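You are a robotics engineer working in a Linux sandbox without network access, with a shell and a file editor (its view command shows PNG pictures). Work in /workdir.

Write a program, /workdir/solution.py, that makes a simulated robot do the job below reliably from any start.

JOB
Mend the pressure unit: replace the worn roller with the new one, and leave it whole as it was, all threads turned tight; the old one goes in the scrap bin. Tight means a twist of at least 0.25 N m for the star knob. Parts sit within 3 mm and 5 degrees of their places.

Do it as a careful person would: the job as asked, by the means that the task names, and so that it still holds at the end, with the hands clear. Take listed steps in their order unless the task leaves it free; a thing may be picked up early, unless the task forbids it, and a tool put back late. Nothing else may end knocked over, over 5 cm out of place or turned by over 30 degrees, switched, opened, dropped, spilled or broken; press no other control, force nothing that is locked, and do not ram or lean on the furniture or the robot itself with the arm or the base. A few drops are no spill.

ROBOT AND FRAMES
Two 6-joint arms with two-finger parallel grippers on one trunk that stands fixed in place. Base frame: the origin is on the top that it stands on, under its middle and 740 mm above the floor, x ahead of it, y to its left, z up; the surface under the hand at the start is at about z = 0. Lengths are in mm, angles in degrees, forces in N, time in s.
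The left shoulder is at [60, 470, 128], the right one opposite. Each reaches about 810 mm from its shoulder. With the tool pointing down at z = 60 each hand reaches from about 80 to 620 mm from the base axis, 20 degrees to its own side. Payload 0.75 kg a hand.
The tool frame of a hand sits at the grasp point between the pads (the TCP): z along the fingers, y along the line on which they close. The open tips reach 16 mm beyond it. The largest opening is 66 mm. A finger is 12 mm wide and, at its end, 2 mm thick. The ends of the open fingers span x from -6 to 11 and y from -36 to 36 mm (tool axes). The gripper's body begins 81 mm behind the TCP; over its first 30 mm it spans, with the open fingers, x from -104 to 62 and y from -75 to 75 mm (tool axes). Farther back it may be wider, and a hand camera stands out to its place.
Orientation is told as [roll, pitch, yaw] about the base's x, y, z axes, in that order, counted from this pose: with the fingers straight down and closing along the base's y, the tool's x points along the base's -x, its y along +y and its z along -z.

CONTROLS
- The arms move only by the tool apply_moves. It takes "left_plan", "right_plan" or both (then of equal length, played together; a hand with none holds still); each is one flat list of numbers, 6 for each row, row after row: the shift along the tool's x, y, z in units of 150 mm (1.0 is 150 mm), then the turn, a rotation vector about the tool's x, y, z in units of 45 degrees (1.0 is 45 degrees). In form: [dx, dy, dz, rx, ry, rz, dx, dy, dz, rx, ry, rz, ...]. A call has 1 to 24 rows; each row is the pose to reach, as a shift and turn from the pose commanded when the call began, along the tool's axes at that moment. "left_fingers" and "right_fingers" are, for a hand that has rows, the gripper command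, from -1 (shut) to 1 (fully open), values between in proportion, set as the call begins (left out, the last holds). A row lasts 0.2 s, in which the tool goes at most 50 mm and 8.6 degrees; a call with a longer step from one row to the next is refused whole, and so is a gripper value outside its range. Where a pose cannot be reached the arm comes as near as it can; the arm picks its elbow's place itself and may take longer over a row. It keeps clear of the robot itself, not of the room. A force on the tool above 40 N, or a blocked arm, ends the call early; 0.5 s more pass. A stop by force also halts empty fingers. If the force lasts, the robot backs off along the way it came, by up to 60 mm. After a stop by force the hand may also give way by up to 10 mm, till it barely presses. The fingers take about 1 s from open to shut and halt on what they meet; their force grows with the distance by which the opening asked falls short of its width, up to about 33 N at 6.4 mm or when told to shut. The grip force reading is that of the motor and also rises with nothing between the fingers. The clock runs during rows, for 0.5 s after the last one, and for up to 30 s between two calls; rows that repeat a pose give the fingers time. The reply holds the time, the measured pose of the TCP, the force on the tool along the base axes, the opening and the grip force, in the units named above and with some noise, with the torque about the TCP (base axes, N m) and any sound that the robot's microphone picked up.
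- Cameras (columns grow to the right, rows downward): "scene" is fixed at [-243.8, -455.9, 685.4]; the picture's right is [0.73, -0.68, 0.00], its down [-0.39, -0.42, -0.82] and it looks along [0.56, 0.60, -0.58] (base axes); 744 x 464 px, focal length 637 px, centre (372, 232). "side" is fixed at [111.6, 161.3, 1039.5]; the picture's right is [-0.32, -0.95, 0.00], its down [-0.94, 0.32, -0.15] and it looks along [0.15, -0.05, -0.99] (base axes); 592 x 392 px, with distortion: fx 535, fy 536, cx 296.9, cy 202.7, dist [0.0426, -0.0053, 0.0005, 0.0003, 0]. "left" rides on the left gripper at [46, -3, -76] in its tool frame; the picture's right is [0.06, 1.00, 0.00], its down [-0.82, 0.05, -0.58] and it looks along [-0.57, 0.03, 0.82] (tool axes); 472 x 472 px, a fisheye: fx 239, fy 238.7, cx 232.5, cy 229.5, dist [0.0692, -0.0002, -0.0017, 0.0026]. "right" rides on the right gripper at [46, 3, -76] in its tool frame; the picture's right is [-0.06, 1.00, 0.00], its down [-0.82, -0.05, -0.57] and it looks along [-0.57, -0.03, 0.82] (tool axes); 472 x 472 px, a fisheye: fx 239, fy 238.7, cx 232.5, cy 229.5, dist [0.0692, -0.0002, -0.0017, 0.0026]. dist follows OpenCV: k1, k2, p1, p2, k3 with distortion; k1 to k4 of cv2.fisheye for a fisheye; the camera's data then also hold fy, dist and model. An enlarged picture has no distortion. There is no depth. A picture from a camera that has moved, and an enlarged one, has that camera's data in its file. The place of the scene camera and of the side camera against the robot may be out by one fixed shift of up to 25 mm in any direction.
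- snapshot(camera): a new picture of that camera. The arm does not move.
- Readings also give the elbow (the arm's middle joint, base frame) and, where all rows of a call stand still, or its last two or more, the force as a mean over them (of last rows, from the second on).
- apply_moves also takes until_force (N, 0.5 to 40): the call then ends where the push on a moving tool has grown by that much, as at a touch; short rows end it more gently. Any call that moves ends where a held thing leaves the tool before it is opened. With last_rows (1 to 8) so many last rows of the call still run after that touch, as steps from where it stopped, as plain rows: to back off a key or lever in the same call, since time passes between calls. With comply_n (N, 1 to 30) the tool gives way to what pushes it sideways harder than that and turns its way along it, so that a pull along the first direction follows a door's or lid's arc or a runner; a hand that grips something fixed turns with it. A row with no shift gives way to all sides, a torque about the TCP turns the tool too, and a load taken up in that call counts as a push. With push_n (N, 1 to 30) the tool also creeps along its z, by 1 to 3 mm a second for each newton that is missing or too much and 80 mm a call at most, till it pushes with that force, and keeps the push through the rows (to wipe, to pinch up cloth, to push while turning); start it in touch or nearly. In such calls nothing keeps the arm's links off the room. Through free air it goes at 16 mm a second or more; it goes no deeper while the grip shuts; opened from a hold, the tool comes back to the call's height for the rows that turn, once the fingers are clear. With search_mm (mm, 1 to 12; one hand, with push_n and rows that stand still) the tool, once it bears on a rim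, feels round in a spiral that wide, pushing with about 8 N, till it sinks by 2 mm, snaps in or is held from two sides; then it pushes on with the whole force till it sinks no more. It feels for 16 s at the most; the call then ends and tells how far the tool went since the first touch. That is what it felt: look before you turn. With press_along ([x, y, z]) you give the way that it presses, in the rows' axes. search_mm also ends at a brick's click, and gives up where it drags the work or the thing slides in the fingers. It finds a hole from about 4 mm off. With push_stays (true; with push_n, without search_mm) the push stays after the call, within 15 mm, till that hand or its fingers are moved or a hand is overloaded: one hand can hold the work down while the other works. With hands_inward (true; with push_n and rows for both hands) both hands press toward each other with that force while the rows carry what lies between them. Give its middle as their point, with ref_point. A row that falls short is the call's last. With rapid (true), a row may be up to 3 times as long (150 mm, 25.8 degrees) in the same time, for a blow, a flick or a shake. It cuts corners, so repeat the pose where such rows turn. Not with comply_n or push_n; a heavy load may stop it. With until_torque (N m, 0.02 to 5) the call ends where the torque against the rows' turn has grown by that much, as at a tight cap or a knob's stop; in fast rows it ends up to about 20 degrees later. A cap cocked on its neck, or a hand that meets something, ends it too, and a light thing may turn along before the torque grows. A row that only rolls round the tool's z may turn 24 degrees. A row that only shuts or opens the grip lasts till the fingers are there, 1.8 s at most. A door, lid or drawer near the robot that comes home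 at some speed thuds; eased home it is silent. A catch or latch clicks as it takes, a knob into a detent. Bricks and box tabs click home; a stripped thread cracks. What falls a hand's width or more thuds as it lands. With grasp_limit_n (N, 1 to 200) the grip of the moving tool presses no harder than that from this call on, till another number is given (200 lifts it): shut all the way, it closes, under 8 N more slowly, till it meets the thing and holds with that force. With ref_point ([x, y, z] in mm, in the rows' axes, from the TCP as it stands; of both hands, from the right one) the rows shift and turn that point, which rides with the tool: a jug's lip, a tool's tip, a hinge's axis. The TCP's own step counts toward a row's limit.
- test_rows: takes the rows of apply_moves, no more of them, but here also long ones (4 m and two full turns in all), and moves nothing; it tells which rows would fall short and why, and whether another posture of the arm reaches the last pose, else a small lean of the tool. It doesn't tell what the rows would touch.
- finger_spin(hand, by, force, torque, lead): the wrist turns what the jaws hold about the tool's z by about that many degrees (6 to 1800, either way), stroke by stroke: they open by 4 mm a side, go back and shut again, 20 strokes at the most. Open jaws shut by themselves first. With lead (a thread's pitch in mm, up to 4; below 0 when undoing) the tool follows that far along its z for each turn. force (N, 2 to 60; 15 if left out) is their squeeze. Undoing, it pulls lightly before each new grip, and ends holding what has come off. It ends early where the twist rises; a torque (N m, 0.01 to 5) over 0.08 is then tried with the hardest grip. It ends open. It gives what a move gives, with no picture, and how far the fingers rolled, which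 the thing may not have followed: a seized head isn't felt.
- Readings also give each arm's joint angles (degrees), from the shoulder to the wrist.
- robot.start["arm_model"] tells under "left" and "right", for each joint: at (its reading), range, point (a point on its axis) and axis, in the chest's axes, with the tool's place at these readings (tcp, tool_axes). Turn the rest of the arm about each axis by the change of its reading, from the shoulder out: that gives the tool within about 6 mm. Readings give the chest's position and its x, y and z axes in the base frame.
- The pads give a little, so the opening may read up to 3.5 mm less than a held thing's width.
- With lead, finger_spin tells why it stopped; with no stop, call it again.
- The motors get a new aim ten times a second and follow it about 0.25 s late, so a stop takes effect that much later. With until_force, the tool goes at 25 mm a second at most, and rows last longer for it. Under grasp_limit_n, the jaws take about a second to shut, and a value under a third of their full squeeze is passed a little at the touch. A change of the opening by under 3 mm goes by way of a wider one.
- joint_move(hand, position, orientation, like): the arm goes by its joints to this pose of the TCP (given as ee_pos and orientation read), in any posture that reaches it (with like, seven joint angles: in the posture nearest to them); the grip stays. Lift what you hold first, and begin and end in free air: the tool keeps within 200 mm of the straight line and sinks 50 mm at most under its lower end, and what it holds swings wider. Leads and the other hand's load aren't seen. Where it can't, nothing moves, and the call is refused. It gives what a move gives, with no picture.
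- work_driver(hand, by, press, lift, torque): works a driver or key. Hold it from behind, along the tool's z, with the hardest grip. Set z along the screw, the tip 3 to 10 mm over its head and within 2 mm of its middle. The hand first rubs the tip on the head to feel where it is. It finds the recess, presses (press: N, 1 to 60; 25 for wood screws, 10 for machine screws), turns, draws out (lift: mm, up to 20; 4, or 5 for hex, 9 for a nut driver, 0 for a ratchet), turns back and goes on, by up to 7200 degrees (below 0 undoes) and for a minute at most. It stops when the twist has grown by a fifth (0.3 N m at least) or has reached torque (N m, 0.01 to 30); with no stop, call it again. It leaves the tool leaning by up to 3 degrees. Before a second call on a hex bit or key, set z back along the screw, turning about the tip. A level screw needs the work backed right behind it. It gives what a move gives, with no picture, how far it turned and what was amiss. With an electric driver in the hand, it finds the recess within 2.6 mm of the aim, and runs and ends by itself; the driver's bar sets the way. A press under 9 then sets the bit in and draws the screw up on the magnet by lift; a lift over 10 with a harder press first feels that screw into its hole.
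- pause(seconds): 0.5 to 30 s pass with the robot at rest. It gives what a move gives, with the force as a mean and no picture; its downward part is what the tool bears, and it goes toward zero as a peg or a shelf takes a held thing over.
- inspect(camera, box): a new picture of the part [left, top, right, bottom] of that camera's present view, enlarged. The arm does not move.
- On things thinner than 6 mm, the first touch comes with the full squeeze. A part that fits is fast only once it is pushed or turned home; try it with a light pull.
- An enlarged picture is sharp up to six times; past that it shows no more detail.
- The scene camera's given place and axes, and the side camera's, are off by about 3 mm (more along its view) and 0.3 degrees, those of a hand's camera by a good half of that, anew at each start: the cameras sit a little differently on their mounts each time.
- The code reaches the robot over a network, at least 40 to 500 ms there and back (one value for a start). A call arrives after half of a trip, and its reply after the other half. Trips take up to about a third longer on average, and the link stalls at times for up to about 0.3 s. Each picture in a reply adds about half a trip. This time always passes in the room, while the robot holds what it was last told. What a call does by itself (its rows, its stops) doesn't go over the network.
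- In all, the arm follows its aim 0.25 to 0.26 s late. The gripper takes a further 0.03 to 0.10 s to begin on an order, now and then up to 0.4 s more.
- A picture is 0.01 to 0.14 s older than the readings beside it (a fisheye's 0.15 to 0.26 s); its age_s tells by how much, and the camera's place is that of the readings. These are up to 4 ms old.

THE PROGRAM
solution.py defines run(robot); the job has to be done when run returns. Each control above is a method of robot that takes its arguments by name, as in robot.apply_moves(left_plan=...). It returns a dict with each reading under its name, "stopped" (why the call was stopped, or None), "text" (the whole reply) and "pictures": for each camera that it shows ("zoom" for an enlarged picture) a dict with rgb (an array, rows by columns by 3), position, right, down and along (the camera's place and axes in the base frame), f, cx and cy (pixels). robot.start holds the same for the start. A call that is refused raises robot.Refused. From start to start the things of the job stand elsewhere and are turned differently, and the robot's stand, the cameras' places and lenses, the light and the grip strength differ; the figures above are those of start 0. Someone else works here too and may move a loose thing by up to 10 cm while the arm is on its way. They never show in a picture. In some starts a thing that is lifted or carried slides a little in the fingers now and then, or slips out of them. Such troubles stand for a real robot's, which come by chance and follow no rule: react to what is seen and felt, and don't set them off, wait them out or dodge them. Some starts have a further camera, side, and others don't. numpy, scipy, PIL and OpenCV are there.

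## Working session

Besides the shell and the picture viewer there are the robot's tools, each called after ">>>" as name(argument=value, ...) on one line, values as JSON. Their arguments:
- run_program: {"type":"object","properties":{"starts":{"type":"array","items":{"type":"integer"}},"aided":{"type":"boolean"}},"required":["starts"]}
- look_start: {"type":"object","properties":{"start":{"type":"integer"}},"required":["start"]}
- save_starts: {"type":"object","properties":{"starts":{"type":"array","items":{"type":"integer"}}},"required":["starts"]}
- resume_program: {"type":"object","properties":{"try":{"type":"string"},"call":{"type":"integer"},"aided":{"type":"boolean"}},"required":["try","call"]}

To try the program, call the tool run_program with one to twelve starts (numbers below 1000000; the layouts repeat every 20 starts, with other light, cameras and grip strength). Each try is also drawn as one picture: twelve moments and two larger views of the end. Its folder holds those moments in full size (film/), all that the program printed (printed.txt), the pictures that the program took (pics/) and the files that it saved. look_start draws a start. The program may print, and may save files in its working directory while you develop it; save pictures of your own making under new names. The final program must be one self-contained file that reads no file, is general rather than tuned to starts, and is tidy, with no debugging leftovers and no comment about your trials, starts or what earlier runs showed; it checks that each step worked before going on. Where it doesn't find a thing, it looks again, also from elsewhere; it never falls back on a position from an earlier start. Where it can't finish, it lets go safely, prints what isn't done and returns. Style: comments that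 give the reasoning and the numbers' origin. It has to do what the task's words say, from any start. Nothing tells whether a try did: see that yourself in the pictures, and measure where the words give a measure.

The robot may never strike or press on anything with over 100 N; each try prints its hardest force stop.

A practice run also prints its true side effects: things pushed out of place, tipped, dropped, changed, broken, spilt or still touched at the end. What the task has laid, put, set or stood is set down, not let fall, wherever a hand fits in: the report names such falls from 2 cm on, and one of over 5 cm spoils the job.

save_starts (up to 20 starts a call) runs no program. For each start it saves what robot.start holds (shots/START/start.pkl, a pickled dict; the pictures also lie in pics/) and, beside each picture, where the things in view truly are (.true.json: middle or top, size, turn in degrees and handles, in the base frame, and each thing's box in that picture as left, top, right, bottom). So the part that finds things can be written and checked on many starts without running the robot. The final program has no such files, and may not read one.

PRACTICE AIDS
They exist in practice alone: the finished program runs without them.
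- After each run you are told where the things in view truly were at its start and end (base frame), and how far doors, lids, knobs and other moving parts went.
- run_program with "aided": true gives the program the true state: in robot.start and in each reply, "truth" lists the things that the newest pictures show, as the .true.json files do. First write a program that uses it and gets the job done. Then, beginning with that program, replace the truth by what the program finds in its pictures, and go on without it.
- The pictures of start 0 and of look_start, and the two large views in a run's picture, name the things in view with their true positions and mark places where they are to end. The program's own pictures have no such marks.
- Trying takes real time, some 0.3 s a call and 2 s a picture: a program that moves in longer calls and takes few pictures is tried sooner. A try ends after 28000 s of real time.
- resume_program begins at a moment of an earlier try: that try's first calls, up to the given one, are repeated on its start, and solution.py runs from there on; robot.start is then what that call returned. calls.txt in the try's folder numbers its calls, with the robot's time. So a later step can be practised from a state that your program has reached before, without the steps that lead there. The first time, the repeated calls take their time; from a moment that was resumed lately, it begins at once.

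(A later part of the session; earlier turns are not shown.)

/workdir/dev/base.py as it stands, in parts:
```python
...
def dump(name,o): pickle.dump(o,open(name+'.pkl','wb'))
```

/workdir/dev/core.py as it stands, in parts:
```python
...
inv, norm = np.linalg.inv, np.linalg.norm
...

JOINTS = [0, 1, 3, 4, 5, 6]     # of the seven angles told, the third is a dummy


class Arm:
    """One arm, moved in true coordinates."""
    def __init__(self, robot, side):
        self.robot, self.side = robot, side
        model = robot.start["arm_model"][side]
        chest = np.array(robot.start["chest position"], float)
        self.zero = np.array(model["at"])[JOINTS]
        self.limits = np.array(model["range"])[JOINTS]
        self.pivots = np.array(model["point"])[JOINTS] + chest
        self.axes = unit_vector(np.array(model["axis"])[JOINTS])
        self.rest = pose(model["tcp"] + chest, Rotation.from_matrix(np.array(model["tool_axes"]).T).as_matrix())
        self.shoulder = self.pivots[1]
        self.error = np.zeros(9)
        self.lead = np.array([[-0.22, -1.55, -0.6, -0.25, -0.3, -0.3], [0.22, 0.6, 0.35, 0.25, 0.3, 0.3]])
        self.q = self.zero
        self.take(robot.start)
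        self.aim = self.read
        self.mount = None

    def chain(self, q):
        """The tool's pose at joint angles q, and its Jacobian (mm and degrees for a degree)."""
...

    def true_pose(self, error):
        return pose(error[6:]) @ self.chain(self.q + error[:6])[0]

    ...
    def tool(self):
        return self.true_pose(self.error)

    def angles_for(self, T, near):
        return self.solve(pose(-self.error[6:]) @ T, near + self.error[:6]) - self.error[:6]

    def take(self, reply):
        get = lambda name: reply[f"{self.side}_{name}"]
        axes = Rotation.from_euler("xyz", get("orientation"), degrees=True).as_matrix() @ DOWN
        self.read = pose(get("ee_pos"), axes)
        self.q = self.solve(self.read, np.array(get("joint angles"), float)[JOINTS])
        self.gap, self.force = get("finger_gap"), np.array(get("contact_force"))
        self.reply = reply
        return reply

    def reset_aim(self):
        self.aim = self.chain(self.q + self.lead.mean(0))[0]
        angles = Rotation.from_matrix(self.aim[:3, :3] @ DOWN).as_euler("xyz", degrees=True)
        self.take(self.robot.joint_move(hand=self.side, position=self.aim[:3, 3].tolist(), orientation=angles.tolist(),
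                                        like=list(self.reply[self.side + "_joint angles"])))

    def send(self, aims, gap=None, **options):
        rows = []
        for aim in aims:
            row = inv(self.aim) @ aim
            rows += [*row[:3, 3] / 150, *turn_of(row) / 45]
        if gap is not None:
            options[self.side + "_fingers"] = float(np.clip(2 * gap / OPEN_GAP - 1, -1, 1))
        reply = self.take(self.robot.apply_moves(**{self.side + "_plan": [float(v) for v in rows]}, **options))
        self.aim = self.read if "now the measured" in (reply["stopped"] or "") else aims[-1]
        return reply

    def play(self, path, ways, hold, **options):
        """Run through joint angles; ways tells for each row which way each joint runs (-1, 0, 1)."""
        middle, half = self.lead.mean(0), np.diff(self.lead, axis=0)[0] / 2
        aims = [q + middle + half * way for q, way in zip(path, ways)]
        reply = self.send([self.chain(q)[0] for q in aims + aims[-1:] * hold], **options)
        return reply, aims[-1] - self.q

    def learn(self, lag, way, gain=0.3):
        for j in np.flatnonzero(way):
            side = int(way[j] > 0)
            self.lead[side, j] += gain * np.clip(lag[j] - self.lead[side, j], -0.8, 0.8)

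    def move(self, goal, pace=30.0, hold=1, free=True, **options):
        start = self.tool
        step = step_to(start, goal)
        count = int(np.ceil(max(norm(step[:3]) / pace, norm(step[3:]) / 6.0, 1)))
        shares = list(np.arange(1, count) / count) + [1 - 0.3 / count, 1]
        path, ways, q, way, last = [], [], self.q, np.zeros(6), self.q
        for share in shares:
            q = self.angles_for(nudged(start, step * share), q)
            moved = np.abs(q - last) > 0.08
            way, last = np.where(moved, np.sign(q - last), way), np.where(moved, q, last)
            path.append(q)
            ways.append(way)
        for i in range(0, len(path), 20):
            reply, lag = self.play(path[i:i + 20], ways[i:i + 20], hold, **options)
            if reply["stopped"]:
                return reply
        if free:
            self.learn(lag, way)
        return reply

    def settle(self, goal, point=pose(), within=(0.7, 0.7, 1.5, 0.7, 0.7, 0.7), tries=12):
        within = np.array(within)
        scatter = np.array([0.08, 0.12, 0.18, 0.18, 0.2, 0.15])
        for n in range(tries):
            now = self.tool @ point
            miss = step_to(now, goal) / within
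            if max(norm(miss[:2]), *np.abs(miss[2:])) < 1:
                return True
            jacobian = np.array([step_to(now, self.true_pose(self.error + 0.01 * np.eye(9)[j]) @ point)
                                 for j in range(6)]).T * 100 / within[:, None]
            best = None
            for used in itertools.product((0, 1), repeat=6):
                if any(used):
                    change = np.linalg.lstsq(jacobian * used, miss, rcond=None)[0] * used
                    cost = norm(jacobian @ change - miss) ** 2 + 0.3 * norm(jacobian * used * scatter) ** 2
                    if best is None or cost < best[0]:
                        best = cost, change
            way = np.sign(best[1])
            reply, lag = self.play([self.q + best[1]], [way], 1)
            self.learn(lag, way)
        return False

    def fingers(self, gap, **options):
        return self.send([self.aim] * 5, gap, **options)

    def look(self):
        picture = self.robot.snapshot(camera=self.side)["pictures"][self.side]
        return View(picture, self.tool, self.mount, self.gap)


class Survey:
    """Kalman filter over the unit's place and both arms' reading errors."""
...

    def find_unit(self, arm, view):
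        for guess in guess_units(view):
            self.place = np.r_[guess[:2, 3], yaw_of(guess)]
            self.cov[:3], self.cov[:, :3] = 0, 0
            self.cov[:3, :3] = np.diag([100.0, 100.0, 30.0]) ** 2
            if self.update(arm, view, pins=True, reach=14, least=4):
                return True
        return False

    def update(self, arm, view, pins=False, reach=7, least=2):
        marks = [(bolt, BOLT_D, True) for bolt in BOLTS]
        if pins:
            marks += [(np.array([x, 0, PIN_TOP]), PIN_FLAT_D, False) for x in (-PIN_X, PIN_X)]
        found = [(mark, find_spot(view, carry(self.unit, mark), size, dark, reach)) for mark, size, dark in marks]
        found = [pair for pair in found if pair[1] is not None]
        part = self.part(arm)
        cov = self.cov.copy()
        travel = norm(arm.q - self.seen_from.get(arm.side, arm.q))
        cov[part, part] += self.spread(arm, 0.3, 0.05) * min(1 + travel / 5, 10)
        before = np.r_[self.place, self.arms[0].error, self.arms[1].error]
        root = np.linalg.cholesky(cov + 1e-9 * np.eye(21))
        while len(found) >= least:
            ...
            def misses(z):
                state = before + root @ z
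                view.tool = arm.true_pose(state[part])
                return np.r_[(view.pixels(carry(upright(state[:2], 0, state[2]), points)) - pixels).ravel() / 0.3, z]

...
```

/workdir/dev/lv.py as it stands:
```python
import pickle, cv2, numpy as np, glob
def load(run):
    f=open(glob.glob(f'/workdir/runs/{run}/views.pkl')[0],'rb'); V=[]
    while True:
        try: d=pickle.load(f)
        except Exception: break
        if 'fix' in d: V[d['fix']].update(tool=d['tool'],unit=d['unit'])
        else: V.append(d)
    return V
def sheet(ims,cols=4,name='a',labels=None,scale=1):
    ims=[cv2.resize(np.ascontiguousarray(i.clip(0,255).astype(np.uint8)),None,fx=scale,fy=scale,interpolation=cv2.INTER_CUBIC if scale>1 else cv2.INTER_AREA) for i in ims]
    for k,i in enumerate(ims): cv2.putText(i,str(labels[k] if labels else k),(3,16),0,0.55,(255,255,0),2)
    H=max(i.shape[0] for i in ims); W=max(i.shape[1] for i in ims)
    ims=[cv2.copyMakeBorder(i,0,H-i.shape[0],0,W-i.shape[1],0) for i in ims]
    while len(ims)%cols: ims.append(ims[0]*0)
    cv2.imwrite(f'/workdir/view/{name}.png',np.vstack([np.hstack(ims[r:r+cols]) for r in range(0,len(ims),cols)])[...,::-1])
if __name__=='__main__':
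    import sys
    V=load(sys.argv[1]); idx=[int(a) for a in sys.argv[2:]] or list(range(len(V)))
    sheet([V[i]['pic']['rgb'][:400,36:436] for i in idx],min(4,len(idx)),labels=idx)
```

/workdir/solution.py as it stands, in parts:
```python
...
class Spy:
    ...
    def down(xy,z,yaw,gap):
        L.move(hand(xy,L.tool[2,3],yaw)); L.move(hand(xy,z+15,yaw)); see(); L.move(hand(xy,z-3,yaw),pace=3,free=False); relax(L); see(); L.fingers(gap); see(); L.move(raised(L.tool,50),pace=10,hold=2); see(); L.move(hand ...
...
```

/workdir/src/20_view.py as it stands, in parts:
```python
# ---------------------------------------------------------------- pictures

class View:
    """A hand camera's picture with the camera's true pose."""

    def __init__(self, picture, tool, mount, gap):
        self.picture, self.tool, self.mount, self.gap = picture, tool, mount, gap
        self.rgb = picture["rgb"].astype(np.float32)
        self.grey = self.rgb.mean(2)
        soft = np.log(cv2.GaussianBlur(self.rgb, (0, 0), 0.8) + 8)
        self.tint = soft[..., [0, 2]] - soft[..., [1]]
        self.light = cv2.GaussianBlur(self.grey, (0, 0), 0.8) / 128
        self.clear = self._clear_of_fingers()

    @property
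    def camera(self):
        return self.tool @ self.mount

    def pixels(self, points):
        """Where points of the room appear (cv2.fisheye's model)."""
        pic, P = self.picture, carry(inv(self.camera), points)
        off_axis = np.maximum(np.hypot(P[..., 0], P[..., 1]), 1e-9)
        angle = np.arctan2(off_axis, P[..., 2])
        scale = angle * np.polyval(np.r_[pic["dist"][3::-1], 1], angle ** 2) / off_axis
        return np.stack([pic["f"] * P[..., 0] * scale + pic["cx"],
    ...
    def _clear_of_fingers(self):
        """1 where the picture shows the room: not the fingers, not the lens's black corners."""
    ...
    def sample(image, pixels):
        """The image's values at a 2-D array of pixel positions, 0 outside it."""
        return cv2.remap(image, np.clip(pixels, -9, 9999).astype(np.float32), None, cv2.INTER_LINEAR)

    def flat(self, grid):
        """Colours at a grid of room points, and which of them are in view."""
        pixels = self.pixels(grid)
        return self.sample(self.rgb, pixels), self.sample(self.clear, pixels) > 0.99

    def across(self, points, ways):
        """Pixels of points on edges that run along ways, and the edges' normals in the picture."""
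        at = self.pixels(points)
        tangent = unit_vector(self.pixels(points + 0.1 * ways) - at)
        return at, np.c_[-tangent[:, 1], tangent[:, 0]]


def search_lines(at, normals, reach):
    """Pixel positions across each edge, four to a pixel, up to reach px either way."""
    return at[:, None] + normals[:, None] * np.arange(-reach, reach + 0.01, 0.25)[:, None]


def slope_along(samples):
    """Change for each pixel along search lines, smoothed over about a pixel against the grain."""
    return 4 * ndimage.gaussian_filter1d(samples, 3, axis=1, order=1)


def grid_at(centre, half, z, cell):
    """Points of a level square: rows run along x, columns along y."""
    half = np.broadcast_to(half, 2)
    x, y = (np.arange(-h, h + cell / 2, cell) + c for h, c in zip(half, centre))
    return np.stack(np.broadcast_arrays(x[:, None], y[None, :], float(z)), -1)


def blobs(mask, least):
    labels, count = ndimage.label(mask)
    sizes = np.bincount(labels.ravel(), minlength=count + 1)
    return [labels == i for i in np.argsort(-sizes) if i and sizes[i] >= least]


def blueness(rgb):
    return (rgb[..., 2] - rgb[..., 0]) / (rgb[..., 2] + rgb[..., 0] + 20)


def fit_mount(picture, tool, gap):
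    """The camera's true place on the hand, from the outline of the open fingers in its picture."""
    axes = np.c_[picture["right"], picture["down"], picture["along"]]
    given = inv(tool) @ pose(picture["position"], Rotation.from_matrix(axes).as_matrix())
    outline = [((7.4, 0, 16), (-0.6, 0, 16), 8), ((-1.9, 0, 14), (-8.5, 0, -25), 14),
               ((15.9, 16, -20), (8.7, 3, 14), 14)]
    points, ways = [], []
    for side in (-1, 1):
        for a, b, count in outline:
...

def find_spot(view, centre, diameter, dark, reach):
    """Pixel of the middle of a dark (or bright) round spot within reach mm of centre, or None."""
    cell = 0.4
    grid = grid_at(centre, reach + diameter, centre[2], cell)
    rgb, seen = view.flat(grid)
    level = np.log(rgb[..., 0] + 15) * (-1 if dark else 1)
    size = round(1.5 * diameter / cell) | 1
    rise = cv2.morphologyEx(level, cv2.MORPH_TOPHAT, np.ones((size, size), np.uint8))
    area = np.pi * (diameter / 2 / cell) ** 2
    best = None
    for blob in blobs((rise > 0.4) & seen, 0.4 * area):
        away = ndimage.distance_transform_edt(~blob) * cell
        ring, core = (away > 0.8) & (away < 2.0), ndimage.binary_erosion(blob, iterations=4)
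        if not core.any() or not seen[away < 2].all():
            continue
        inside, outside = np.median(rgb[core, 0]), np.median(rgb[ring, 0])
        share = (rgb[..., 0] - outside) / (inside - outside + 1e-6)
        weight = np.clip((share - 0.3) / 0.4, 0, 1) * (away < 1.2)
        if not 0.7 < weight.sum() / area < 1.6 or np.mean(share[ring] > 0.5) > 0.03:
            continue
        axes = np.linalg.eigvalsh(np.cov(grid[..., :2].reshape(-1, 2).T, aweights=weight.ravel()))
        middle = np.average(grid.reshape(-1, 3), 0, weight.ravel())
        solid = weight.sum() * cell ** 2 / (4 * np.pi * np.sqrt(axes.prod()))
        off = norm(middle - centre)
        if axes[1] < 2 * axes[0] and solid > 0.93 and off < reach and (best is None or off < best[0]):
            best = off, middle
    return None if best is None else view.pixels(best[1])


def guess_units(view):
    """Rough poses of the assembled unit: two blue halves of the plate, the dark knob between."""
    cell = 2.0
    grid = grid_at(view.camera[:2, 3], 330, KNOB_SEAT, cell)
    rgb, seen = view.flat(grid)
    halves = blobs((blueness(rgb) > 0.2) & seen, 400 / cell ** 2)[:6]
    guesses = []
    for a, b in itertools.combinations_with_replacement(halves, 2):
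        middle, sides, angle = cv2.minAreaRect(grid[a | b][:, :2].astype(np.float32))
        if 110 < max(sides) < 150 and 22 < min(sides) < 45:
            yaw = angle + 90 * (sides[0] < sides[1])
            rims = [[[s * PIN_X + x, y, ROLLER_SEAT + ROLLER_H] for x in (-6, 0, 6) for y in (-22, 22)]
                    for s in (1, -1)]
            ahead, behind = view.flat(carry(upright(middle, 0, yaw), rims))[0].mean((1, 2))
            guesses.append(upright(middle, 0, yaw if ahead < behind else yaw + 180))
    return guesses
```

```bash
cd /workdir && cat > src/10_geom.py <<'E'
"""Replace the worn roller of the pressure unit.

The unit is a base with two pins and a threaded post. A roller runs on each pin, a bridge plate
lies over the pins, and a star knob on the post clamps it. The knob and the plate are laid on
the table, the rollers are exchanged, and the plate and the knob go back on.

The arms' readings are out by millimetres and degrees, far more than the parts' play. So all is
measured with the hand cameras: the unit's bolt heads tell the arms' errors, and a part's outline
tells where it lies, or how it sits in the fingers. Lengths are in mm, angles in degrees.
"""
import itertools

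import cv2
import numpy as np
from numpy.linalg import inv, norm
from scipy import ndimage
from scipy.optimize import least_squares
from scipy.spatial.transform import Rotation

# The unit's sizes, measured on enlarged pictures. Its frame lies on the table under the post,
# with x toward the roller that is to be replaced.
BASE_HALF, BASE_TOP = np.array([100.0, 48.0]), 24.0
BOLTS, BOLT_D = np.array([[x, y, 27.0] for x in (-87, 87) for y in (-35, 35)]), 11.0
PIN_X, PIN_TOP, PIN_FLAT_D = 45.0, 83.0, 9.0
STUD_TOP, PITCH = 92.0, 1.25        # the stud is an M8
ROLLER_R, ROLLER_H, ROLLER_SEAT = 28.0, 45.0, 28.0
PLATE_HALF, PLATE_SEAT = np.array([64.0, 15.0, 5.0]), 74.0
KNOB_FLATS, KNOB_H, KNOB_SEAT = 36.0, 25.0, 84.0
BIN_HALF, BIN_FLOOR = np.array([70.0, 80.0, 25.0]), 4.0

# The hand, from the robot's description and its own camera's view of the fingers.
OPEN_GAP = 66.0
PADS = np.array([3.0, 0.0, 8.0])    # the middle of the pads, in the tool's axes
DOWN = np.diag([-1.0, 1.0, -1.0])   # the tool's axes at orientation [0, 0, 0]
UP = np.array([0.0, 0.0, 1.0])


class Stuck(Exception):
    """A step has failed for good; the text says why."""


class Retry(Exception):
    """A part has slipped, moved or jammed: it has to be found and gripped anew."""


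# ---------------------------------------------------------------- poses (4 x 4)

def turn(vector):
    """Rotation matrix of a rotation vector."""
    return cv2.Rodrigues(np.radians(np.asarray(vector, float)))[0]


def turn_of(matrix):
    return Rotation.from_matrix(matrix[:3, :3]).as_rotvec(degrees=True)


def pose(position=(0, 0, 0), axes=np.eye(3)):
    T = np.eye(4)
    T[:3, :3], T[:3, 3] = axes, position
    return T


def turned(x=0.0, y=0.0, z=0.0):
    return pose(axes=turn([x, y, z]))


def upright(xy, z, yaw=0.0):
    return pose([xy[0], xy[1], z], turn([0, 0, yaw]))


def yaw_of(T):
    return np.degrees(np.arctan2(T[1, 0], T[0, 0]))


def lean_of(T):
    """Angle between a pose's z axis and the vertical, whichever way it points."""
    return np.degrees(np.arccos(np.minimum(np.abs(T[..., 2, 2]), 1)))


def wrap(angle, period=360.0):
    return (angle + period / 2) % period - period / 2


def carry(T, points):
    return np.asarray(points, float) @ T[:3, :3].T + T[:3, 3]


def nudged(T, step):
    """T shifted by step[:3] and turned about its own origin by step[3:], in the outer axes."""
    return pose(T[:3, 3] + step[:3], turn(step[3:]) @ T[:3, :3])


def step_to(A, B):
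    """The step for which nudged(A, step) is B."""
    return np.r_[B[:3, 3] - A[:3, 3], turn_of(B[:3, :3] @ A[:3, :3].T)]


def raised(T, height):
    return pose(UP * height) @ T


def unit_vector(v):
    return v / np.maximum(norm(v, axis=-1, keepdims=True), 1e-9)


def ramp(value, zero, one):
    return np.clip((value - zero) / (one - zero), 0, 1)


E
python3 - <<'E'
p='/workdir/src/20_view.py'; s=open(p).read()
a=s.index('class View'); b=s.index('    @property')
s=s[:a]+'''class View:
    """A hand camera's picture with the camera's true pose."""

    def __init__(self, picture, tool, mount, gap, table=(128.0, 128.0, 128.0)):
        self.picture, self.tool, self.mount, self.gap = picture, tool, mount, gap
        self.rgb = picture["rgb"].astype(np.float32)
        self.grey = self.rgb.mean(2)
        self.clear = self._clear_of_fingers()
        # Shade changes the light but not the tint: the logarithms of red / green and blue / green.
        soft = cv2.GaussianBlur(self.rgb, (0, 0), 0.8)
        self.tint, table_tint = (np.log((c[..., ::2] + 8) / (c[..., 1:2] + 8)) for c in (soft, np.array(table)))
        self.off_table = self.tint - table_tint
        self.light = soft.mean(2) / np.mean(table)

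'''+s[b:]
s=s.replace("return cv2.remap(image, np.clip(pixels, -9, 9999).astype(np.float32), None, cv2.INTER_LINEAR)","where = np.clip(pixels, -9, 9999).astype(np.float32)\n        return cv2.remap(image.astype(np.float32), where, None, cv2.INTER_LINEAR)")
a=s.index('    def flat('); b=s.index('    def across')
s=s[:a]+'''    def flat(self, image, grid):
        """The image's values at a grid of room points, and which of them are in view."""
        pixels = self.pixels(grid)
        return self.sample(image, pixels), self.sample(self.clear, pixels) > 0.99

'''+s[b:]
s=s.replace("    rgb, seen = view.flat(grid)\n    level","    rgb, seen = view.flat(view.rgb, grid)\n    level")
s=s.replace("    rgb, seen = view.flat(grid)\n    halves = blobs((blueness(rgb) > 0.2) & seen","    likeness, seen = view.flat(blue(view), grid)\n    halves = blobs((likeness > 0.7) & seen")
s=s.replace("view.flat(carry(upright(middle","view.flat(view.rgb, carry(upright(middle")
a=s.index('def blueness'); b=s.index('def fit_mount')
s=s[:a]+'''# How much each pixel looks like a thing, from 0 to 1. The limits lie between the things' tints,
# with room for the cameras' colour casts of about 0.07.

def red(view):
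    return ramp(view.tint[..., 0], 0.3, 0.6) * ramp(view.tint[..., 1], -0.7, -0.4)


def blue(view):
    return ramp(view.tint[..., 1] - view.tint[..., 0], 0.2, 0.5)


def yellow(view):
    return ramp(view.tint[..., 1], -0.45, -0.8) * ramp(view.tint[..., 0], -0.1, 0.1)


def dark(view):
    return ramp(np.log(view.light + 0.01), 0.0, -1.4)


def brown(view):
    return ramp(np.abs(view.tint[..., 0] - 0.25), 0.5, 0.3) * dark(view)


def black(view):
    """Glossy black: dark, or with a sheen that is dimmer and bluer than the table."""
    sheen = ramp(view.off_table[..., 1] - view.off_table[..., 0], 0.1, 0.25) * ramp(view.light, 1.1, 0.8)
    return ramp(np.abs(view.tint[..., 0] - view.tint[..., 1]), 0.45, 0.25) * np.maximum(dark(view), sheen)


'''+s[b:]
s=s.replace("def find_spot(view, centre, diameter, dark, reach):","def find_spot(view, centre, diameter, bright, reach):").replace("(-1 if dark else 1)","(1 if bright else -1)")
open(p,'w').write(s)
E
cat > src/25_parts.py <<'E'
# ---------------------------------------------------------------- parts

def lathe(profile, count=72):
    """Rings of a round body from (radius, height of its six lobes, z), bottom to top."""
    angle = np.linspace(0, 2 * np.pi, count, endpoint=False)[:, None]
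    return np.array([(r + lobe * np.cos(6 * angle)) * np.c_[np.cos(angle), np.sin(angle), 0 * angle] + UP * z
                     for r, lobe, z in profile])


def block(half):
    """Rings of a box, with a point every 3 mm or so."""
    corners = np.array([[1, -1, 0], [1, 1, 0], [-1, 1, 0], [-1, -1, 0], [1, -1, 0]]) * half
    ring = np.concatenate([np.linspace(a, b, round(norm(b - a) / 3), endpoint=False)
                           for a, b in zip(corners, corners[1:])])
    return np.array([ring * scale + UP * z * half[2] for scale, z in ((0, -1), (1, -1), (1, 0), (1, 1), (0, 1))])


class Part:
    """A loose thing, and where it was seen last. Its frame lies in its middle, z along its bore.

    twins are the turns that leave it looking the same, rests the poses in which it can lie on the
    table (the proper one first), grip the tool's place on it, and width what the fingers then hold.
    """

    def __init__(self, name, rings, colour, twins, rests, grip=(0, 0, 0), width=0.0):
        self.name, self.rings, self.colour, self.width = name, rings, colour, width
        self.twins, self.rests, self.grip = np.array(twins), rests, pose(grip, DOWN)
        self.pose = None
        after = np.roll(rings, -1, 1)
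        self.faces = np.stack([rings[:-1], after[:-1], after[1:], rings[1:]], 2)
        self.normals = np.cross(after[1:] - rings[:-1], rings[1:] - after[:-1])
        self.radius = norm(rings[..., :2], axis=-1).max()

    def twin_near(self, T, other):
        """Of the poses that look like T, the one turned most like other."""
        twins = T @ self.twins
        return twins[(twins[:, :3, :3] * other[:3, :3]).sum((1, 2)).argmax()]

    def facing(self, view, T):
        eye = carry(inv(T), view.camera[:3, 3])
        return ((eye - self.faces.mean(2)) * self.normals).sum(-1) > 0

    def cover(self, view, T):
        """The pixels that the part covers at pose T."""
        mask = np.zeros(view.grey.shape, np.uint8)
        for face in (16 * view.pixels(carry(T, self.faces[self.facing(view, T)]))).round().astype(np.int32):
            cv2.fillConvexPoly(mask, face, 1, shift=4)
        return mask

    def outline(self, view, T):
        """Points of the part on its outline, their outward normals in the picture, and the share in view.

        An edge is on the outline if just one of its two faces is turned to the camera
        and no other piece of the part lies behind it.
        """
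        front, rings = self.facing(view, T).astype(int), self.rings
        points, ways = [], []
        for a, b, sign in ((rings[1:-1], np.roll(rings, -1, 1)[1:-1], front[1:] - front[:-1]),
                           (rings[:-1], rings[1:], np.roll(front, 1, 1) - front)):
            points.append((a + b)[sign != 0] / 2)
            ways.append((unit_vector(b - a) * sign[..., None])[sign != 0])
        points, ways = np.concatenate(points), np.concatenate(ways)
        at, normals = view.across(carry(T, points), ways @ T[:3, :3].T)
        outer = view.sample(self.cover(view, T), (at + 2.5 * normals)[None])[0] < 0.5
        keep = outer & (view.sample(view.clear, at[None])[0] > 0.99)
        return points[keep], normals[keep], keep.sum() / max(outer.sum(), 1)

    def fit(self, view, guess, spread, frame=None, reach=10):
        """Move the outline onto the part's edges, which lie within reach px in the picture.

        spread tells how far the guess may be off, along and about the axes of frame.
        Gives the pose and the share of the outline in view that lies within a pixel of such an edge.
        """
        frame = pose(guess[:3, 3]) if frame is None else frame
        likeness, colour = self.colour(view), np.sqrt(view.rgb)

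        def posed(z):
            return frame @ nudged(pose(), z * spread) @ inv(frame) @ guess

        z, share = np.zeros(6), 0.0
        for reach in (reach, reach, reach / 2, 3, 2):
            points, normals, in_view = self.outline(view, posed(z))
            if in_view < 0.25:
                return guess, 0.0
            # The steepest change of colour places an edge; it counts if the part's own colour
            # lies 2 px (9 samples) inside it and not outside.
            line = search_lines(view.pixels(carry(posed(z), points)), normals, reach + 3)
            steep = norm(slope_along(view.sample(colour, line)), axis=-1) * view.sample(view.clear, line)
            like = ndimage.uniform_filter1d(view.sample(likeness, line), 5, axis=1)
            score = steep[:, 12:-12] * (like[:, 3:-21] - like[:, 21:-3])
            used = score.max(1) > 0.08
            found = line[np.arange(len(line)), score.argmax(1) + 12][used]

            def misses(z):
                off = ((view.pixels(carry(posed(z), points[used])) - found) * normals[used]).sum(1)
                return np.r_[off / (1 + (3 * off / reach) ** 2) ** 0.4, 2 * z]     # strays count little

            fit = least_squares(misses, z, method="lm", xtol=1e-3)
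            z, share = fit.x, np.sum(np.abs(fit.fun[:-6]) < 0.63) / len(points)
        return posed(z), share

    def search(self, view):
        """The part's pose wherever and however it lies on the table in this view, or None.

        Patches of its colour and size are compared with its outline in each pose of rest. The
        drawings on the leaflet fail this: cast onto the table, they have another size and shape.
        """
        cell, level = 2.0, self.rests[0][2, 3]
        grid = grid_at(view.camera[:2, 3], 330, level, cell)
        likeness, seen = view.flat(self.colour(view), grid)
        mask = ndimage.binary_fill_holes(ndimage.binary_closing((likeness > 0.5) & seen, iterations=2))
        area = cv2.contourArea(self.rings[len(self.rings) // 2, :, :2].astype(np.float32)) / cell ** 2
        best, best_share = None, GOOD_FIT
        for blob in [b for b in blobs(ndimage.binary_opening(mask, iterations=2), 0.5 * area) if b.sum() < 4 * area][:8]:
            middle = grid[blob].mean(0)
            near = np.ix_(*(np.flatnonzero(ndimage.binary_dilation(blob.any(k), iterations=20)) for k in (1, 0)))
            for rest in self.rests:
                guesses = []
                for yaw in range(0, 360, 15):
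                    guess = upright(middle, 0, yaw) @ rest
                    if any(np.allclose(self.twin_near(guess, T)[:3, :3], T[:3, :3], atol=0.01) for _, T in guesses):
                        continue
                    for _ in range(2):
                        cover = (view.flat(self.cover(view, guess), grid[near])[0] > 0.5) & seen[near]
                        guess = pose(middle - grid[near][cover].mean(0)) @ guess if cover.any() else guess
                    guesses.append(((cover & blob[near]).sum() / (cover | blob[near]).sum(), guess))
                overlap, guess = max(guesses, key=lambda pair: pair[0])
                if overlap > 0.6:
                    T, share = self.fit(view, guess, ON_TABLE)
                    share -= 0.01 * abs(T[2, 3] - rest[2, 3])
                    if share > best_share:
                        best, best_share = T, share
        return best


GOOD_FIT = 0.6      # a true outline has 0.7 to 1 of its length on edges, a wrong one under a half
ON_TABLE = np.array([15, 15, 3, 1.5, 1.5, 20.0])    # how far a standing part may be from a guess
IN_HAND = np.array([5, 1, 6, 2, 8, 4.0])            # and a held one, in the tool's axes


def make_parts():
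    """Knob, plate, worn roller, new roller and bin; the shapes are fitted to close pictures."""
    def spins(step):
        return [turned(z=angle) for angle in range(0, 360, step)]

    def either_end(twins):
        return twins + [twin @ turned(x=180) for twin in twins]

    # The knob is held on the wrist's axis, its tips 4.5 mm above the hub's end. Tipped over, it lies
    # on its hub and two lobes (50 degrees), on its rim or on its top.
    star = [(0, 0, -12.5), (9, 0, -12.5), (9, 0, -2.7), (18, 2, -2.7), (18.9, 2.05, -1.7),
            (18.9, 2.05, 4), (18.9, 2.05, 10), (17, 2, 12), (0, 0, 12.5)]
    rests = [raised(turned(x=tip), z) for tip, z in ((0, 12.5), (50, 15), (90, 18.2), (180, 12.5))]
    knob = Part("star knob", lathe(star), black, spins(60), rests, (0, 0, 8), KNOB_FLATS)
    # On the plate the tips stay 1.5 mm above its underside, so that it can be laid down.
    plate = Part("bridge plate", block(PLATE_HALF), blue, either_end(spins(180)), [raised(pose(), 5)],
                 (PADS[0], 0, 12.5), 2 * PLATE_HALF[1])
    tyre = lathe([(0, 0, -22.5), (26.5, 0, -21.5), *((ROLLER_R, 0, z) for z in range(-20, 21, 5)),
                  (26.5, 0, 21.5), (0, 0, 22.5)])
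    rests = [raised(pose(), ROLLER_H / 2), raised(turned(x=90), ROLLER_R)]
    worn, new = (Part(name, tyre, colour, either_end(spins(5)), rests, (PADS[0], 0, 6), 2 * ROLLER_R)
                 for name, colour in (("worn roller", brown), ("new roller", red)))
    return knob, plate, worn, new, Part("scrap bin", block(BIN_HALF), yellow, spins(180), [raised(pose(), 25)])


class Table:
    """How high things may stand on the table: where a camera sees bare table, its ray is free."""

    CELL = 5.0
    LEVELS = (200, 150, 110, 90, 70, 50, 30, 15, 0)

    def __init__(self):
        self.grid = grid_at((300, 0), (450, 600), 0, self.CELL)
        self.seen = np.full(self.grid.shape[:2], 300.0)

    def cells(self, points):
        index = np.rint((points[..., :2] - self.grid[0, 0, :2]) / self.CELL).astype(int)
        return tuple(np.clip(index[..., k], 0, self.seen.shape[k] - 1) for k in (0, 1))

    def distance(self, point):
        return norm(self.grid[..., :2] - point[:2], axis=-1)

    @staticmethod
    def bare(view):
        like = (norm(view.off_table, axis=-1) < 0.1) & (view.light > 0.5) & (view.light < 1.6)
        return cv2.medianBlur(like.astype(np.uint8), 5)

    def add(self, view):
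        bare, eye = self.bare(view), view.camera[:3, 3]
        for level in self.LEVELS:
            free, seen = view.flat(bare, self.grid + UP * level)
            steep = self.distance(eye) < 1.7 * (eye[2] - level)     # flatter rays than 30 degrees are vague
            self.seen[(free > 0.99) & seen & steep & (self.seen > level)] = level

    def footprint(self, points):
        mask = np.zeros(self.seen.shape, np.uint8)
        hull = cv2.convexHull(np.stack(self.cells(points.reshape(-1, 3))[::-1], -1).astype(np.int32))
        return cv2.fillConvexPoly(mask, hull, 1) > 0

    def heights(self, solids, without=()):
        """The heights seen, with known solids (point sets) put in and others left out."""
        heights = self.seen.copy()
        for points in without:
            heights[ndimage.binary_dilation(self.footprint(points), iterations=3)] = 0
        for points in solids:
            heights = np.maximum(heights, self.footprint(points) * points[..., 2].max())
        return heights


E
python3 - <<'E'
p='/workdir/src/30_arm.py'; s=open(p).read()
s=s.replace("        self.mount = None\n","""        self.mount = self.table_colour = None
        self.part = self.held = None        # what it holds, and that part's pose in the tool's frame
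        self.drag = {1: -8.0, -1: 5.0}      # the vertical force read in free air, going up and going down
""")
s=s.replace("        self.shoulder = self.pivots[1]\n","""        self.shoulder = self.pivots[1]
        self.wrist = np.r_[carry(inv(self.rest), self.pivots[4]), 1]
""")
a=s.index('    def move('); b=s.index('    def settle(')
s=s[:a]+'''    def stretch(self, poses):
        """Distance from the shoulder to the wrist at these tool poses."""
        return norm((poses @ self.wrist)[..., :3] - self.shoulder, axis=-1)

    def bearing(self, point):
        return np.degrees(np.arctan2(*(point[:2] - self.shoulder[:2])[::-1]))

    def posture(self, T):
        """The joint angles for a pose, elbow up, or None if it is near a joint's end."""
        bearing = self.bearing(T[:3, 3])
        q = self.angles_for(T, np.array([-bearing, 25, 80, 0, 70, wrap(yaw_of(T) + 180 - bearing)]))
        q[5] = wrap(q[5])
        inside = (q > self.limits[:, 0] + 5).all() and (q < self.limits[:, 1] - 5).all()
        return q if inside and q[4] > 15 and self.stretch(T) < REACH + 15 else None

    def move(self, goal, pace=30.0, hold=2, free=True):
        """Go straight to a pose, pace mm a row; free tells that nothing is touched on the way."""
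        start, end = self.tool, self.posture(goal)
        if end is None:
            end = self.angles_for(goal, self.q)
        # The last joint can't pass its end, so its turn is kept apart from the shortest way round.
        roll = np.eye(6)[5] * (end - self.q)
        step = step_to(start, self.true_pose(self.error, end - roll))
        count = int(np.ceil(max(norm(step[:3]) / pace, (norm(step[3:] - start[:3, 2] * roll[5])) / 7.0, 1)))
        path, ways, q, way, last = [], [], self.q, np.zeros(6), self.q
        for share in [*np.arange(1, count) / count, 1 - 0.3 / count, 1]:
            q = self.angles_for(nudged(start, step * share), q)
            path.append(q + roll * share)
            moved = np.abs(path[-1] - last) > 0.08
            way, last = np.where(moved, np.sign(path[-1] - last), way), np.where(moved, path[-1], last)
            ways.append(way)
        lag = self.play(path, ways, hold)
        if free:
            self.learn(lag, way)
            if abs(step[2]) > 6 + 3 * norm(step[:2]):
                self.drag[np.sign(step[2])] = self.force[2]

    def push(self, goal, step, force):
        """Go up or down to a pose in short steps. True if something resists by more than force N.

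        The arm is a spring of 3 to 5 N/mm, so a step of 2 mm adds 10 N at the most.
        """
        start = self.tool[2, 3] - goal[2, 3]
        way = -np.sign(start)
        for left in np.linspace(start, 0, int(np.ceil(abs(start) / step)) + 1)[1:]:
            self.move(raised(goal, left), free=False)
            behind = way * (goal[2, 3] + left - self.tool[2, 3])
            if behind > 1 and way * (self.drag[way] - self.force[2]) > force or behind > 8:
                return True
        return False

    def roll(self, angle, rise=0.0, pace=20.0, **options):
        """Turn the last joint alone, which keeps the tool on its axis; the shoulder adds the rise."""
        change = np.array([0, rise / self.chain(self.q)[1][2, 1], 0, 0, 0, angle])
        shares = np.linspace(0, 1, int(np.ceil(abs(angle) / pace)) + 1)
        self.play([self.q + change * share for share in shares], [np.sign(change)] * len(shares), 2, **options)

    def relax(self):
        """Stop pressing on whatever the hand touches."""
        self.play([self.q], [np.zeros(6)], 0)

'''+s[b:]
s=s.replace('''    def true_pose(self, error):
        return pose(error[6:]) @ self.chain(self.q + error[:6])[0]''','''    def true_pose(self, error, q):
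        return pose(error[6:]) @ self.chain(q + error[:6])[0]''').replace("return self.true_pose(self.error)","return self.true_pose(self.error, self.q)")
s=s.replace("self.true_pose(self.error + 0.01 * np.eye(9)[j])","self.true_pose(self.error, self.q + 0.01 * np.eye(6)[j])").replace("arm.true_pose(state[part])","arm.true_pose(state[part], arm.q)")
a=s.index('    def send('); b=s.index('    def learn(')
s=s[:a]+'''    def send(self, aims, gap=None, **options):
        """Command a series of poses; raises Retry if the robot stops them."""
        if gap is not None:
            options[self.side + "_fingers"] = 2 * gap / OPEN_GAP - 1
        for first in range(0, len(aims), 24):
            batch = aims[first:first + 24]
            rows = [np.r_[row[:3, 3] / 150, turn_of(row) / 45] for row in inv(self.aim) @ batch]
            reply = self.take(self.robot.apply_moves(**{self.side + "_plan": np.ravel(rows).tolist()}, **options))
            if reply["stopped"]:
                self.aim = self.read        # a stop makes the measured pose the commanded one
                if "until_torque" in options:
                    return
                raise Retry(reply["stopped"])
            self.aim = batch[-1]

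    def play(self, path, ways, hold, **options):
        """Run through joint angles; ways tells for each row which way each joint runs (-1, 0, 1)."""
        middle, half = self.lead.mean(0), np.diff(self.lead, axis=0)[0] / 2
        aims = [q + middle + half * way for q, way in zip(path, ways)]
        self.send([self.chain(q)[0] for q in aims + aims[-1:] * hold], **options)
        return aims[-1] - self.q

'''+s[b:]
s=s.replace('''                return True
            jacobian =''','''                return True
            if np.abs(miss * within).max() > 5:
                self.move(goal @ inv(point), pace=8)
                continue
            jacobian =''').replace('''            reply, lag = self.play([self.q + best[1]], [way], 1)
            self.learn(lag, way)''','''            self.learn(self.play([self.q + best[1]], [way], 1), way)''').replace("for n in range(tries)","for _ in range(tries)")
s=s.replace("return View(picture, self.tool, self.mount, self.gap)","return View(picture, self.tool, self.mount, self.gap, self.table_colour)")
s=s.replace("JOINTS = [0, 1, 3, 4, 5, 6]     # of the seven angles told, the third is a dummy\n","JOINTS = [0, 1, 3, 4, 5, 6]     # of the seven angles told, the third is a dummy\nREACH = 570.0   # shoulder to wrist, of 606: with a straighter elbow its friction alone reads as 40 N\n")
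s=s.replace('''        self.gap, self.force = get("finger_gap"), np.array(get("contact_force"))''','''        self.gap, self.force, self.twist = get("finger_gap"), get("contact_force"), get("wrist_torque")[2]''')
s=s.replace("(bolt, BOLT_D, True)","(bolt, BOLT_D, False)").replace("PIN_FLAT_D, False)","PIN_FLAT_D, True)").replace("size, dark, reach)) for mark, size, dark in","size, bright, reach)) for mark, size, bright in")
s=s.replace('''    def find_unit(''','''    def loosen(self):
        """The unit only stands on the table: a hand that has held it may have shifted it."""
        self.cov[:3, :3] += np.diag([3.0, 3.0, 2.0]) ** 2

    def find_unit(''')
open(p,'w').write(s)
E
cat > src/40_job.py <<'E'
# ---------------------------------------------------------------- finding, taking and laying down

# Points on the open hand: fingertips, the fingers' backs, their slides, the camera and the body.
HAND = np.array([[x, side * y, z, 1] for side in (-1, 1) for xs, ys, z in (
    ((-2, 9), (36,), 16), ((-6, 13), (44,), -5), ((-10, 17), (53,), -25), ((-17, 22), (45, 75), -50),
    ((35, 70), (0, 20), -65), ((-104, -60, -20, 20, 62), (0, 40, 75), -81)) for x in xs for y in ys])


class Bench:
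    """Both arms, the table and the loose things on it."""

    def __init__(self, robot):
        self.robot = robot
        self.arms = [Arm(robot, side) for side in ("left", "right")]
        self.survey, self.table = Survey(self.arms), Table()
        self.parts = self.knob, self.plate, self.worn, self.new, self.bin = make_parts()
        self.busy = set(self.arms)

    def nearest_arm(self, point):
        return min(self.arms, key=lambda arm: norm(point[:2] - arm.shoulder[:2]))

    def heights(self, *without):
        """The table's heights, but for the given parts."""
        shapes = {part: carry(part.pose, part.rings) for part in self.parts if part.pose is not None}
        unit = [carry(self.survey.unit, block(np.array(half)))
                for half in ((*BASE_HALF, BASE_TOP + 6), (PIN_X + ROLLER_R, ROLLER_R, STUD_TOP))]
        held = [arm.part for arm in self.arms]
        return self.table.heights(unit + [shapes[part] for part in shapes if part not in (*without, *held)],
                                  [shapes[part] for part in without if part not in held])

    def choose(self, arm, poses, costs, heights):
        """Of many tool poses the cheapest that is in reach and keeps the hand clear: (cost, pose)."""
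        points = (poses @ HAND.T).transpose(0, 2, 1)
        depth = ndimage.maximum_filter(heights, 3)[self.table.cells(points)] + 1 - points[..., 2]
        stretch = np.maximum(arm.stretch(poses), arm.stretch(raised(poses, 70)))
        costs = costs + 2 * np.clip(depth, 0, 15).sum(1) + np.maximum(stretch - REACH + 40, 0)
        for i in [i for i in np.argsort(costs) if stretch[i] < REACH][:60]:
            if arm.posture(poses[i]) is not None:
                return costs[i], poses[i]
        return np.inf, None

    def withdraw(self, arm):
        """Take a hand up and to its own side, where the other one doesn't come."""
        arm.move(self.within_reach(arm, raised(arm.tool, max(0, 170 - arm.tool[2, 3]))))
        arm.move(pose([260, 0.75 * arm.shoulder[1], 230], DOWN))
        self.busy.discard(arm)

    @staticmethod
    def within_reach(arm, T):
        while arm.stretch(T) > REACH:
            T = pose(5 * unit_vector((arm.shoulder - T[:3, 3]) * [1, 1, 0])) @ T
        return T

    def travel(self, arm, goal):
        """Up, across and down to a pose, with the load or the tips 15 mm above all that is on the way."""
        for other in self.busy - {arm}:
            self.withdraw(other)
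        self.busy.add(arm)
        load = carry(arm.held, arm.part.rings) if arm.part else HAND[HAND[:, 2] > 0, :3]
        way = np.linspace(arm.tool[:3, 3], goal[:3, 3], 40)
        tallest = ndimage.maximum_filter(self.heights(), 29)[self.table.cells(way)].max()
        floor = min(tallest, KNOB_SEAT + KNOB_H) + 15
        lifts = [floor - carry(T, load)[..., 2].min() for T in (arm.tool, goal)]
        for T, lift in zip((arm.tool, goal), lifts):
            if lift > 3 and norm(step_to(arm.tool, goal)[[0, 1, 3, 4, 5]]) > 25:
                arm.move(self.within_reach(arm, raised(T, lift)))
        arm.move(goal)

    def look(self, arm):
        view = arm.look()
        self.table.add(view)
        return view

    def hover(self, arm, point, spin, distance=210):
        """Aim the tool at a point of the table, leaning toward the shoulder as far as the reach asks."""
        for lean in range(0, 45, 5):
            T = (upright(point, 0, arm.bearing(point)) @ turned(y=-lean) @ turned(z=spin)
                 @ pose([20, 0, distance], DOWN))
            if arm.stretch(T) < REACH - 15:
                break
        self.travel(arm, self.within_reach(arm, T))

    def spot(self, part, view):
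        """Bring the part's pose up to date from a view; False if the view doesn't show it."""
        T, share = part.fit(view, part.pose, ON_TABLE) if part.pose is not None else (None, 0)
        if share < GOOD_FIT:
            T = part.search(view)
        if T is not None:
            part.pose = T
        return T is not None

    def find(self, part):
        """Look where the part was last, then over the rest of the table, then from another side."""
        places = [np.array([x, y]) for y in (-100, 100, -300, 300) for x in (380, 200)]
        if part.pose is not None:
            last = np.clip(part.pose[:2, 3], [180, -400], [420, 400])
            places = [last] + sorted(places, key=lambda place: norm(place - last))
        for spin, place in itertools.product((0, 110, -110), places):
            arm = self.nearest_arm(place)
            self.hover(arm, place, spin)
            if self.spot(part, self.look(arm)):
                return
        raise Stuck(f"the {part.name} is nowhere to be seen")

    def plan_grip(self, arm, part, most_tilt):
        """The best tool pose on a part as it lies, tilted about the closing line if need be."""
        tilts = np.arange(-most_tilt, most_tilt + 1, 15)
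        tilted = np.array([pose(PADS) @ turned(y=tilt) @ pose(-PADS) for tilt in tilts])
        poses = ((part.pose @ part.twins @ part.grip)[:, None] @ tilted).reshape(-1, 4, 4)
        tilts = np.tile(tilts, len(part.twins))
        facing = poses[:, :3, 0] @ arm.tool[:3, 0]
        costs = (tilts ** 2 + lean_of(poses) ** 2) / 40 + 300 * np.abs(poses[:, 2, 1]) - 10 * facing
        usable = poses[:, 2, 2] < -0.55
        return self.choose(arm, poses[usable], costs[usable], self.heights(part))

    def take(self, arm, part, grip):
        """Close the fingers on a part, looking from 60 mm away and again with them around it."""
        self.travel(arm, raised(grip @ pose([0, 0, -30]), 30))
        for within in (None, (1, 1, 1, 1.5, 1.5, 2)):
            before, view = part.pose, self.look(arm)
            if not self.spot(part, view):
                raise Retry(f"the {part.name} is gone")
            part.pose = part.twin_near(part.pose, before)
            if norm(step_to(before, part.pose)) > 25:
                raise Retry(f"the {part.name} has moved")
            grip = part.pose @ inv(before) @ grip
            if within is None:
                arm.move(grip @ pose([0, 0, -40]))
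                arm.move(grip @ pose([0, 0, -3]), pace=10)
            else:
                arm.settle(grip, within=within)
        self.close(arm, part)

    def close(self, arm, part):
        arm.fingers(0)
        if not -4 < arm.gap - part.width < 1.5:     # the pads give by up to 3.5 mm
            raise Retry(f"the fingers have missed the {part.name}")
        arm.part, arm.held = part, inv(arm.tool) @ part.pose
        arm.held[1, 3] = 0      # closing centres it

    def let_go(self, arm, back=45):
        if arm.part:
            arm.part.pose = arm.tool @ arm.held
        arm.part = None
        arm.relax()
        arm.fingers(OPEN_GAP)
        if back:
            arm.move(arm.tool @ pose([0, 0, -back]), pace=12)

    def check_held(self, arm):
        """Measure how the part sits in the fingers, where it may have slid or swung. Gives the view."""
        part, view = arm.part, self.look(arm)
        pads = arm.tool @ pose(PADS)
        fits = []
        for slide, swing in itertools.product((0, 7, 14), (0, -20, 20)):
            guess = raised(pads @ turned(y=swing) @ pose(-PADS) @ arm.held, -slide)
            fits.append(part.fit(view, guess, IN_HAND, pads))
            if fits[-1][1] > 0.8:
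                break
        T, share = max(fits, key=lambda fit: fit[1])
        if arm.gap < part.width - 8:
            raise Retry(f"the {part.name} has slipped out")
        if share > GOOD_FIT:
            arm.held = inv(arm.tool) @ T
        part.pose = arm.tool @ arm.held
        view.clear *= 1 - part.cover(view, part.pose)
        return view

    def set_down(self, arm, place):
        """Lower the held part onto the surface at its pose place, by feel, and let go."""
        self.travel(arm, raised(place, 20) @ inv(arm.held))
        self.check_held(arm)
        arm.move(raised(place, 6) @ inv(arm.held), pace=8)
        arm.push(raised(place, -10) @ inv(arm.held), 2, 6)
        self.let_go(arm)

    def park(self, arm, taker):
        """Stand the held part on a free piece of the table that the taker reaches well."""
        part = arm.part
        for _ in range(5):
            heights = self.heights()
            room = ndimage.distance_transform_edt(heights == 0) * Table.CELL
            costs = (4 * np.maximum(part.radius + 35 - room, 0) + 0.15 * self.table.distance(arm.tool[:3, 3])
                     + np.maximum(np.abs(self.table.distance(taker.shoulder) - 380) - 110, 0))
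            good = (room > part.radius + 12) & (self.table.distance(arm.shoulder) < 700)
            spots, costs = self.table.grid[::3, ::3][good[::3, ::3]], costs[::3, ::3][good[::3, ::3]]
            turns = np.array([turned(z=yaw) @ part.rests[0] @ inv(arm.held) for yaw in range(0, 360, 20)])
            poses = np.repeat(turns[None], len(spots), 0)
            poses[..., :3, 3] += spots[:, None]
            costs = costs[:, None] - 10 * turns[:, :3, 0] @ arm.tool[:3, 0]
            T = self.choose(arm, poses.reshape(-1, 4, 4), costs.ravel(), heights)[1]
            if T is None:
                break
            # Things may have been moved since the spot was seen: look past the load at it.
            place = T @ arm.held
            self.travel(arm, self.within_reach(arm, raised(T, 110) @ pose([-40, 0, 0])))
            view = self.check_held(arm)
            bare, seen = view.flat(Table.bare(view), self.table.grid)
            taken = seen & (bare < 0.5) & (self.table.distance(place[:3, 3]) < part.radius + 15)
            if taken.sum() < 12:
                return self.set_down(arm, place)
            self.table.seen[taken] = ROLLER_H
        raise Stuck(f"there is no room to lay the {part.name} down")

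    def fetch(self, arm, part, most_tilt=0):
        """Get a part from the table into this hand. Out of reach or tipped over, it is stood anew first."""
        for _ in range(4):
            grip = self.plan_grip(arm, part, most_tilt)[1] if lean_of(part.pose) < 20 else None
            hand = arm
            if grip is None:
                plans = {each: self.plan_grip(each, part, 45) for each in self.arms}
                hand = min(plans, key=lambda each: plans[each][0])
                if plans[hand][1] is None:
                    break
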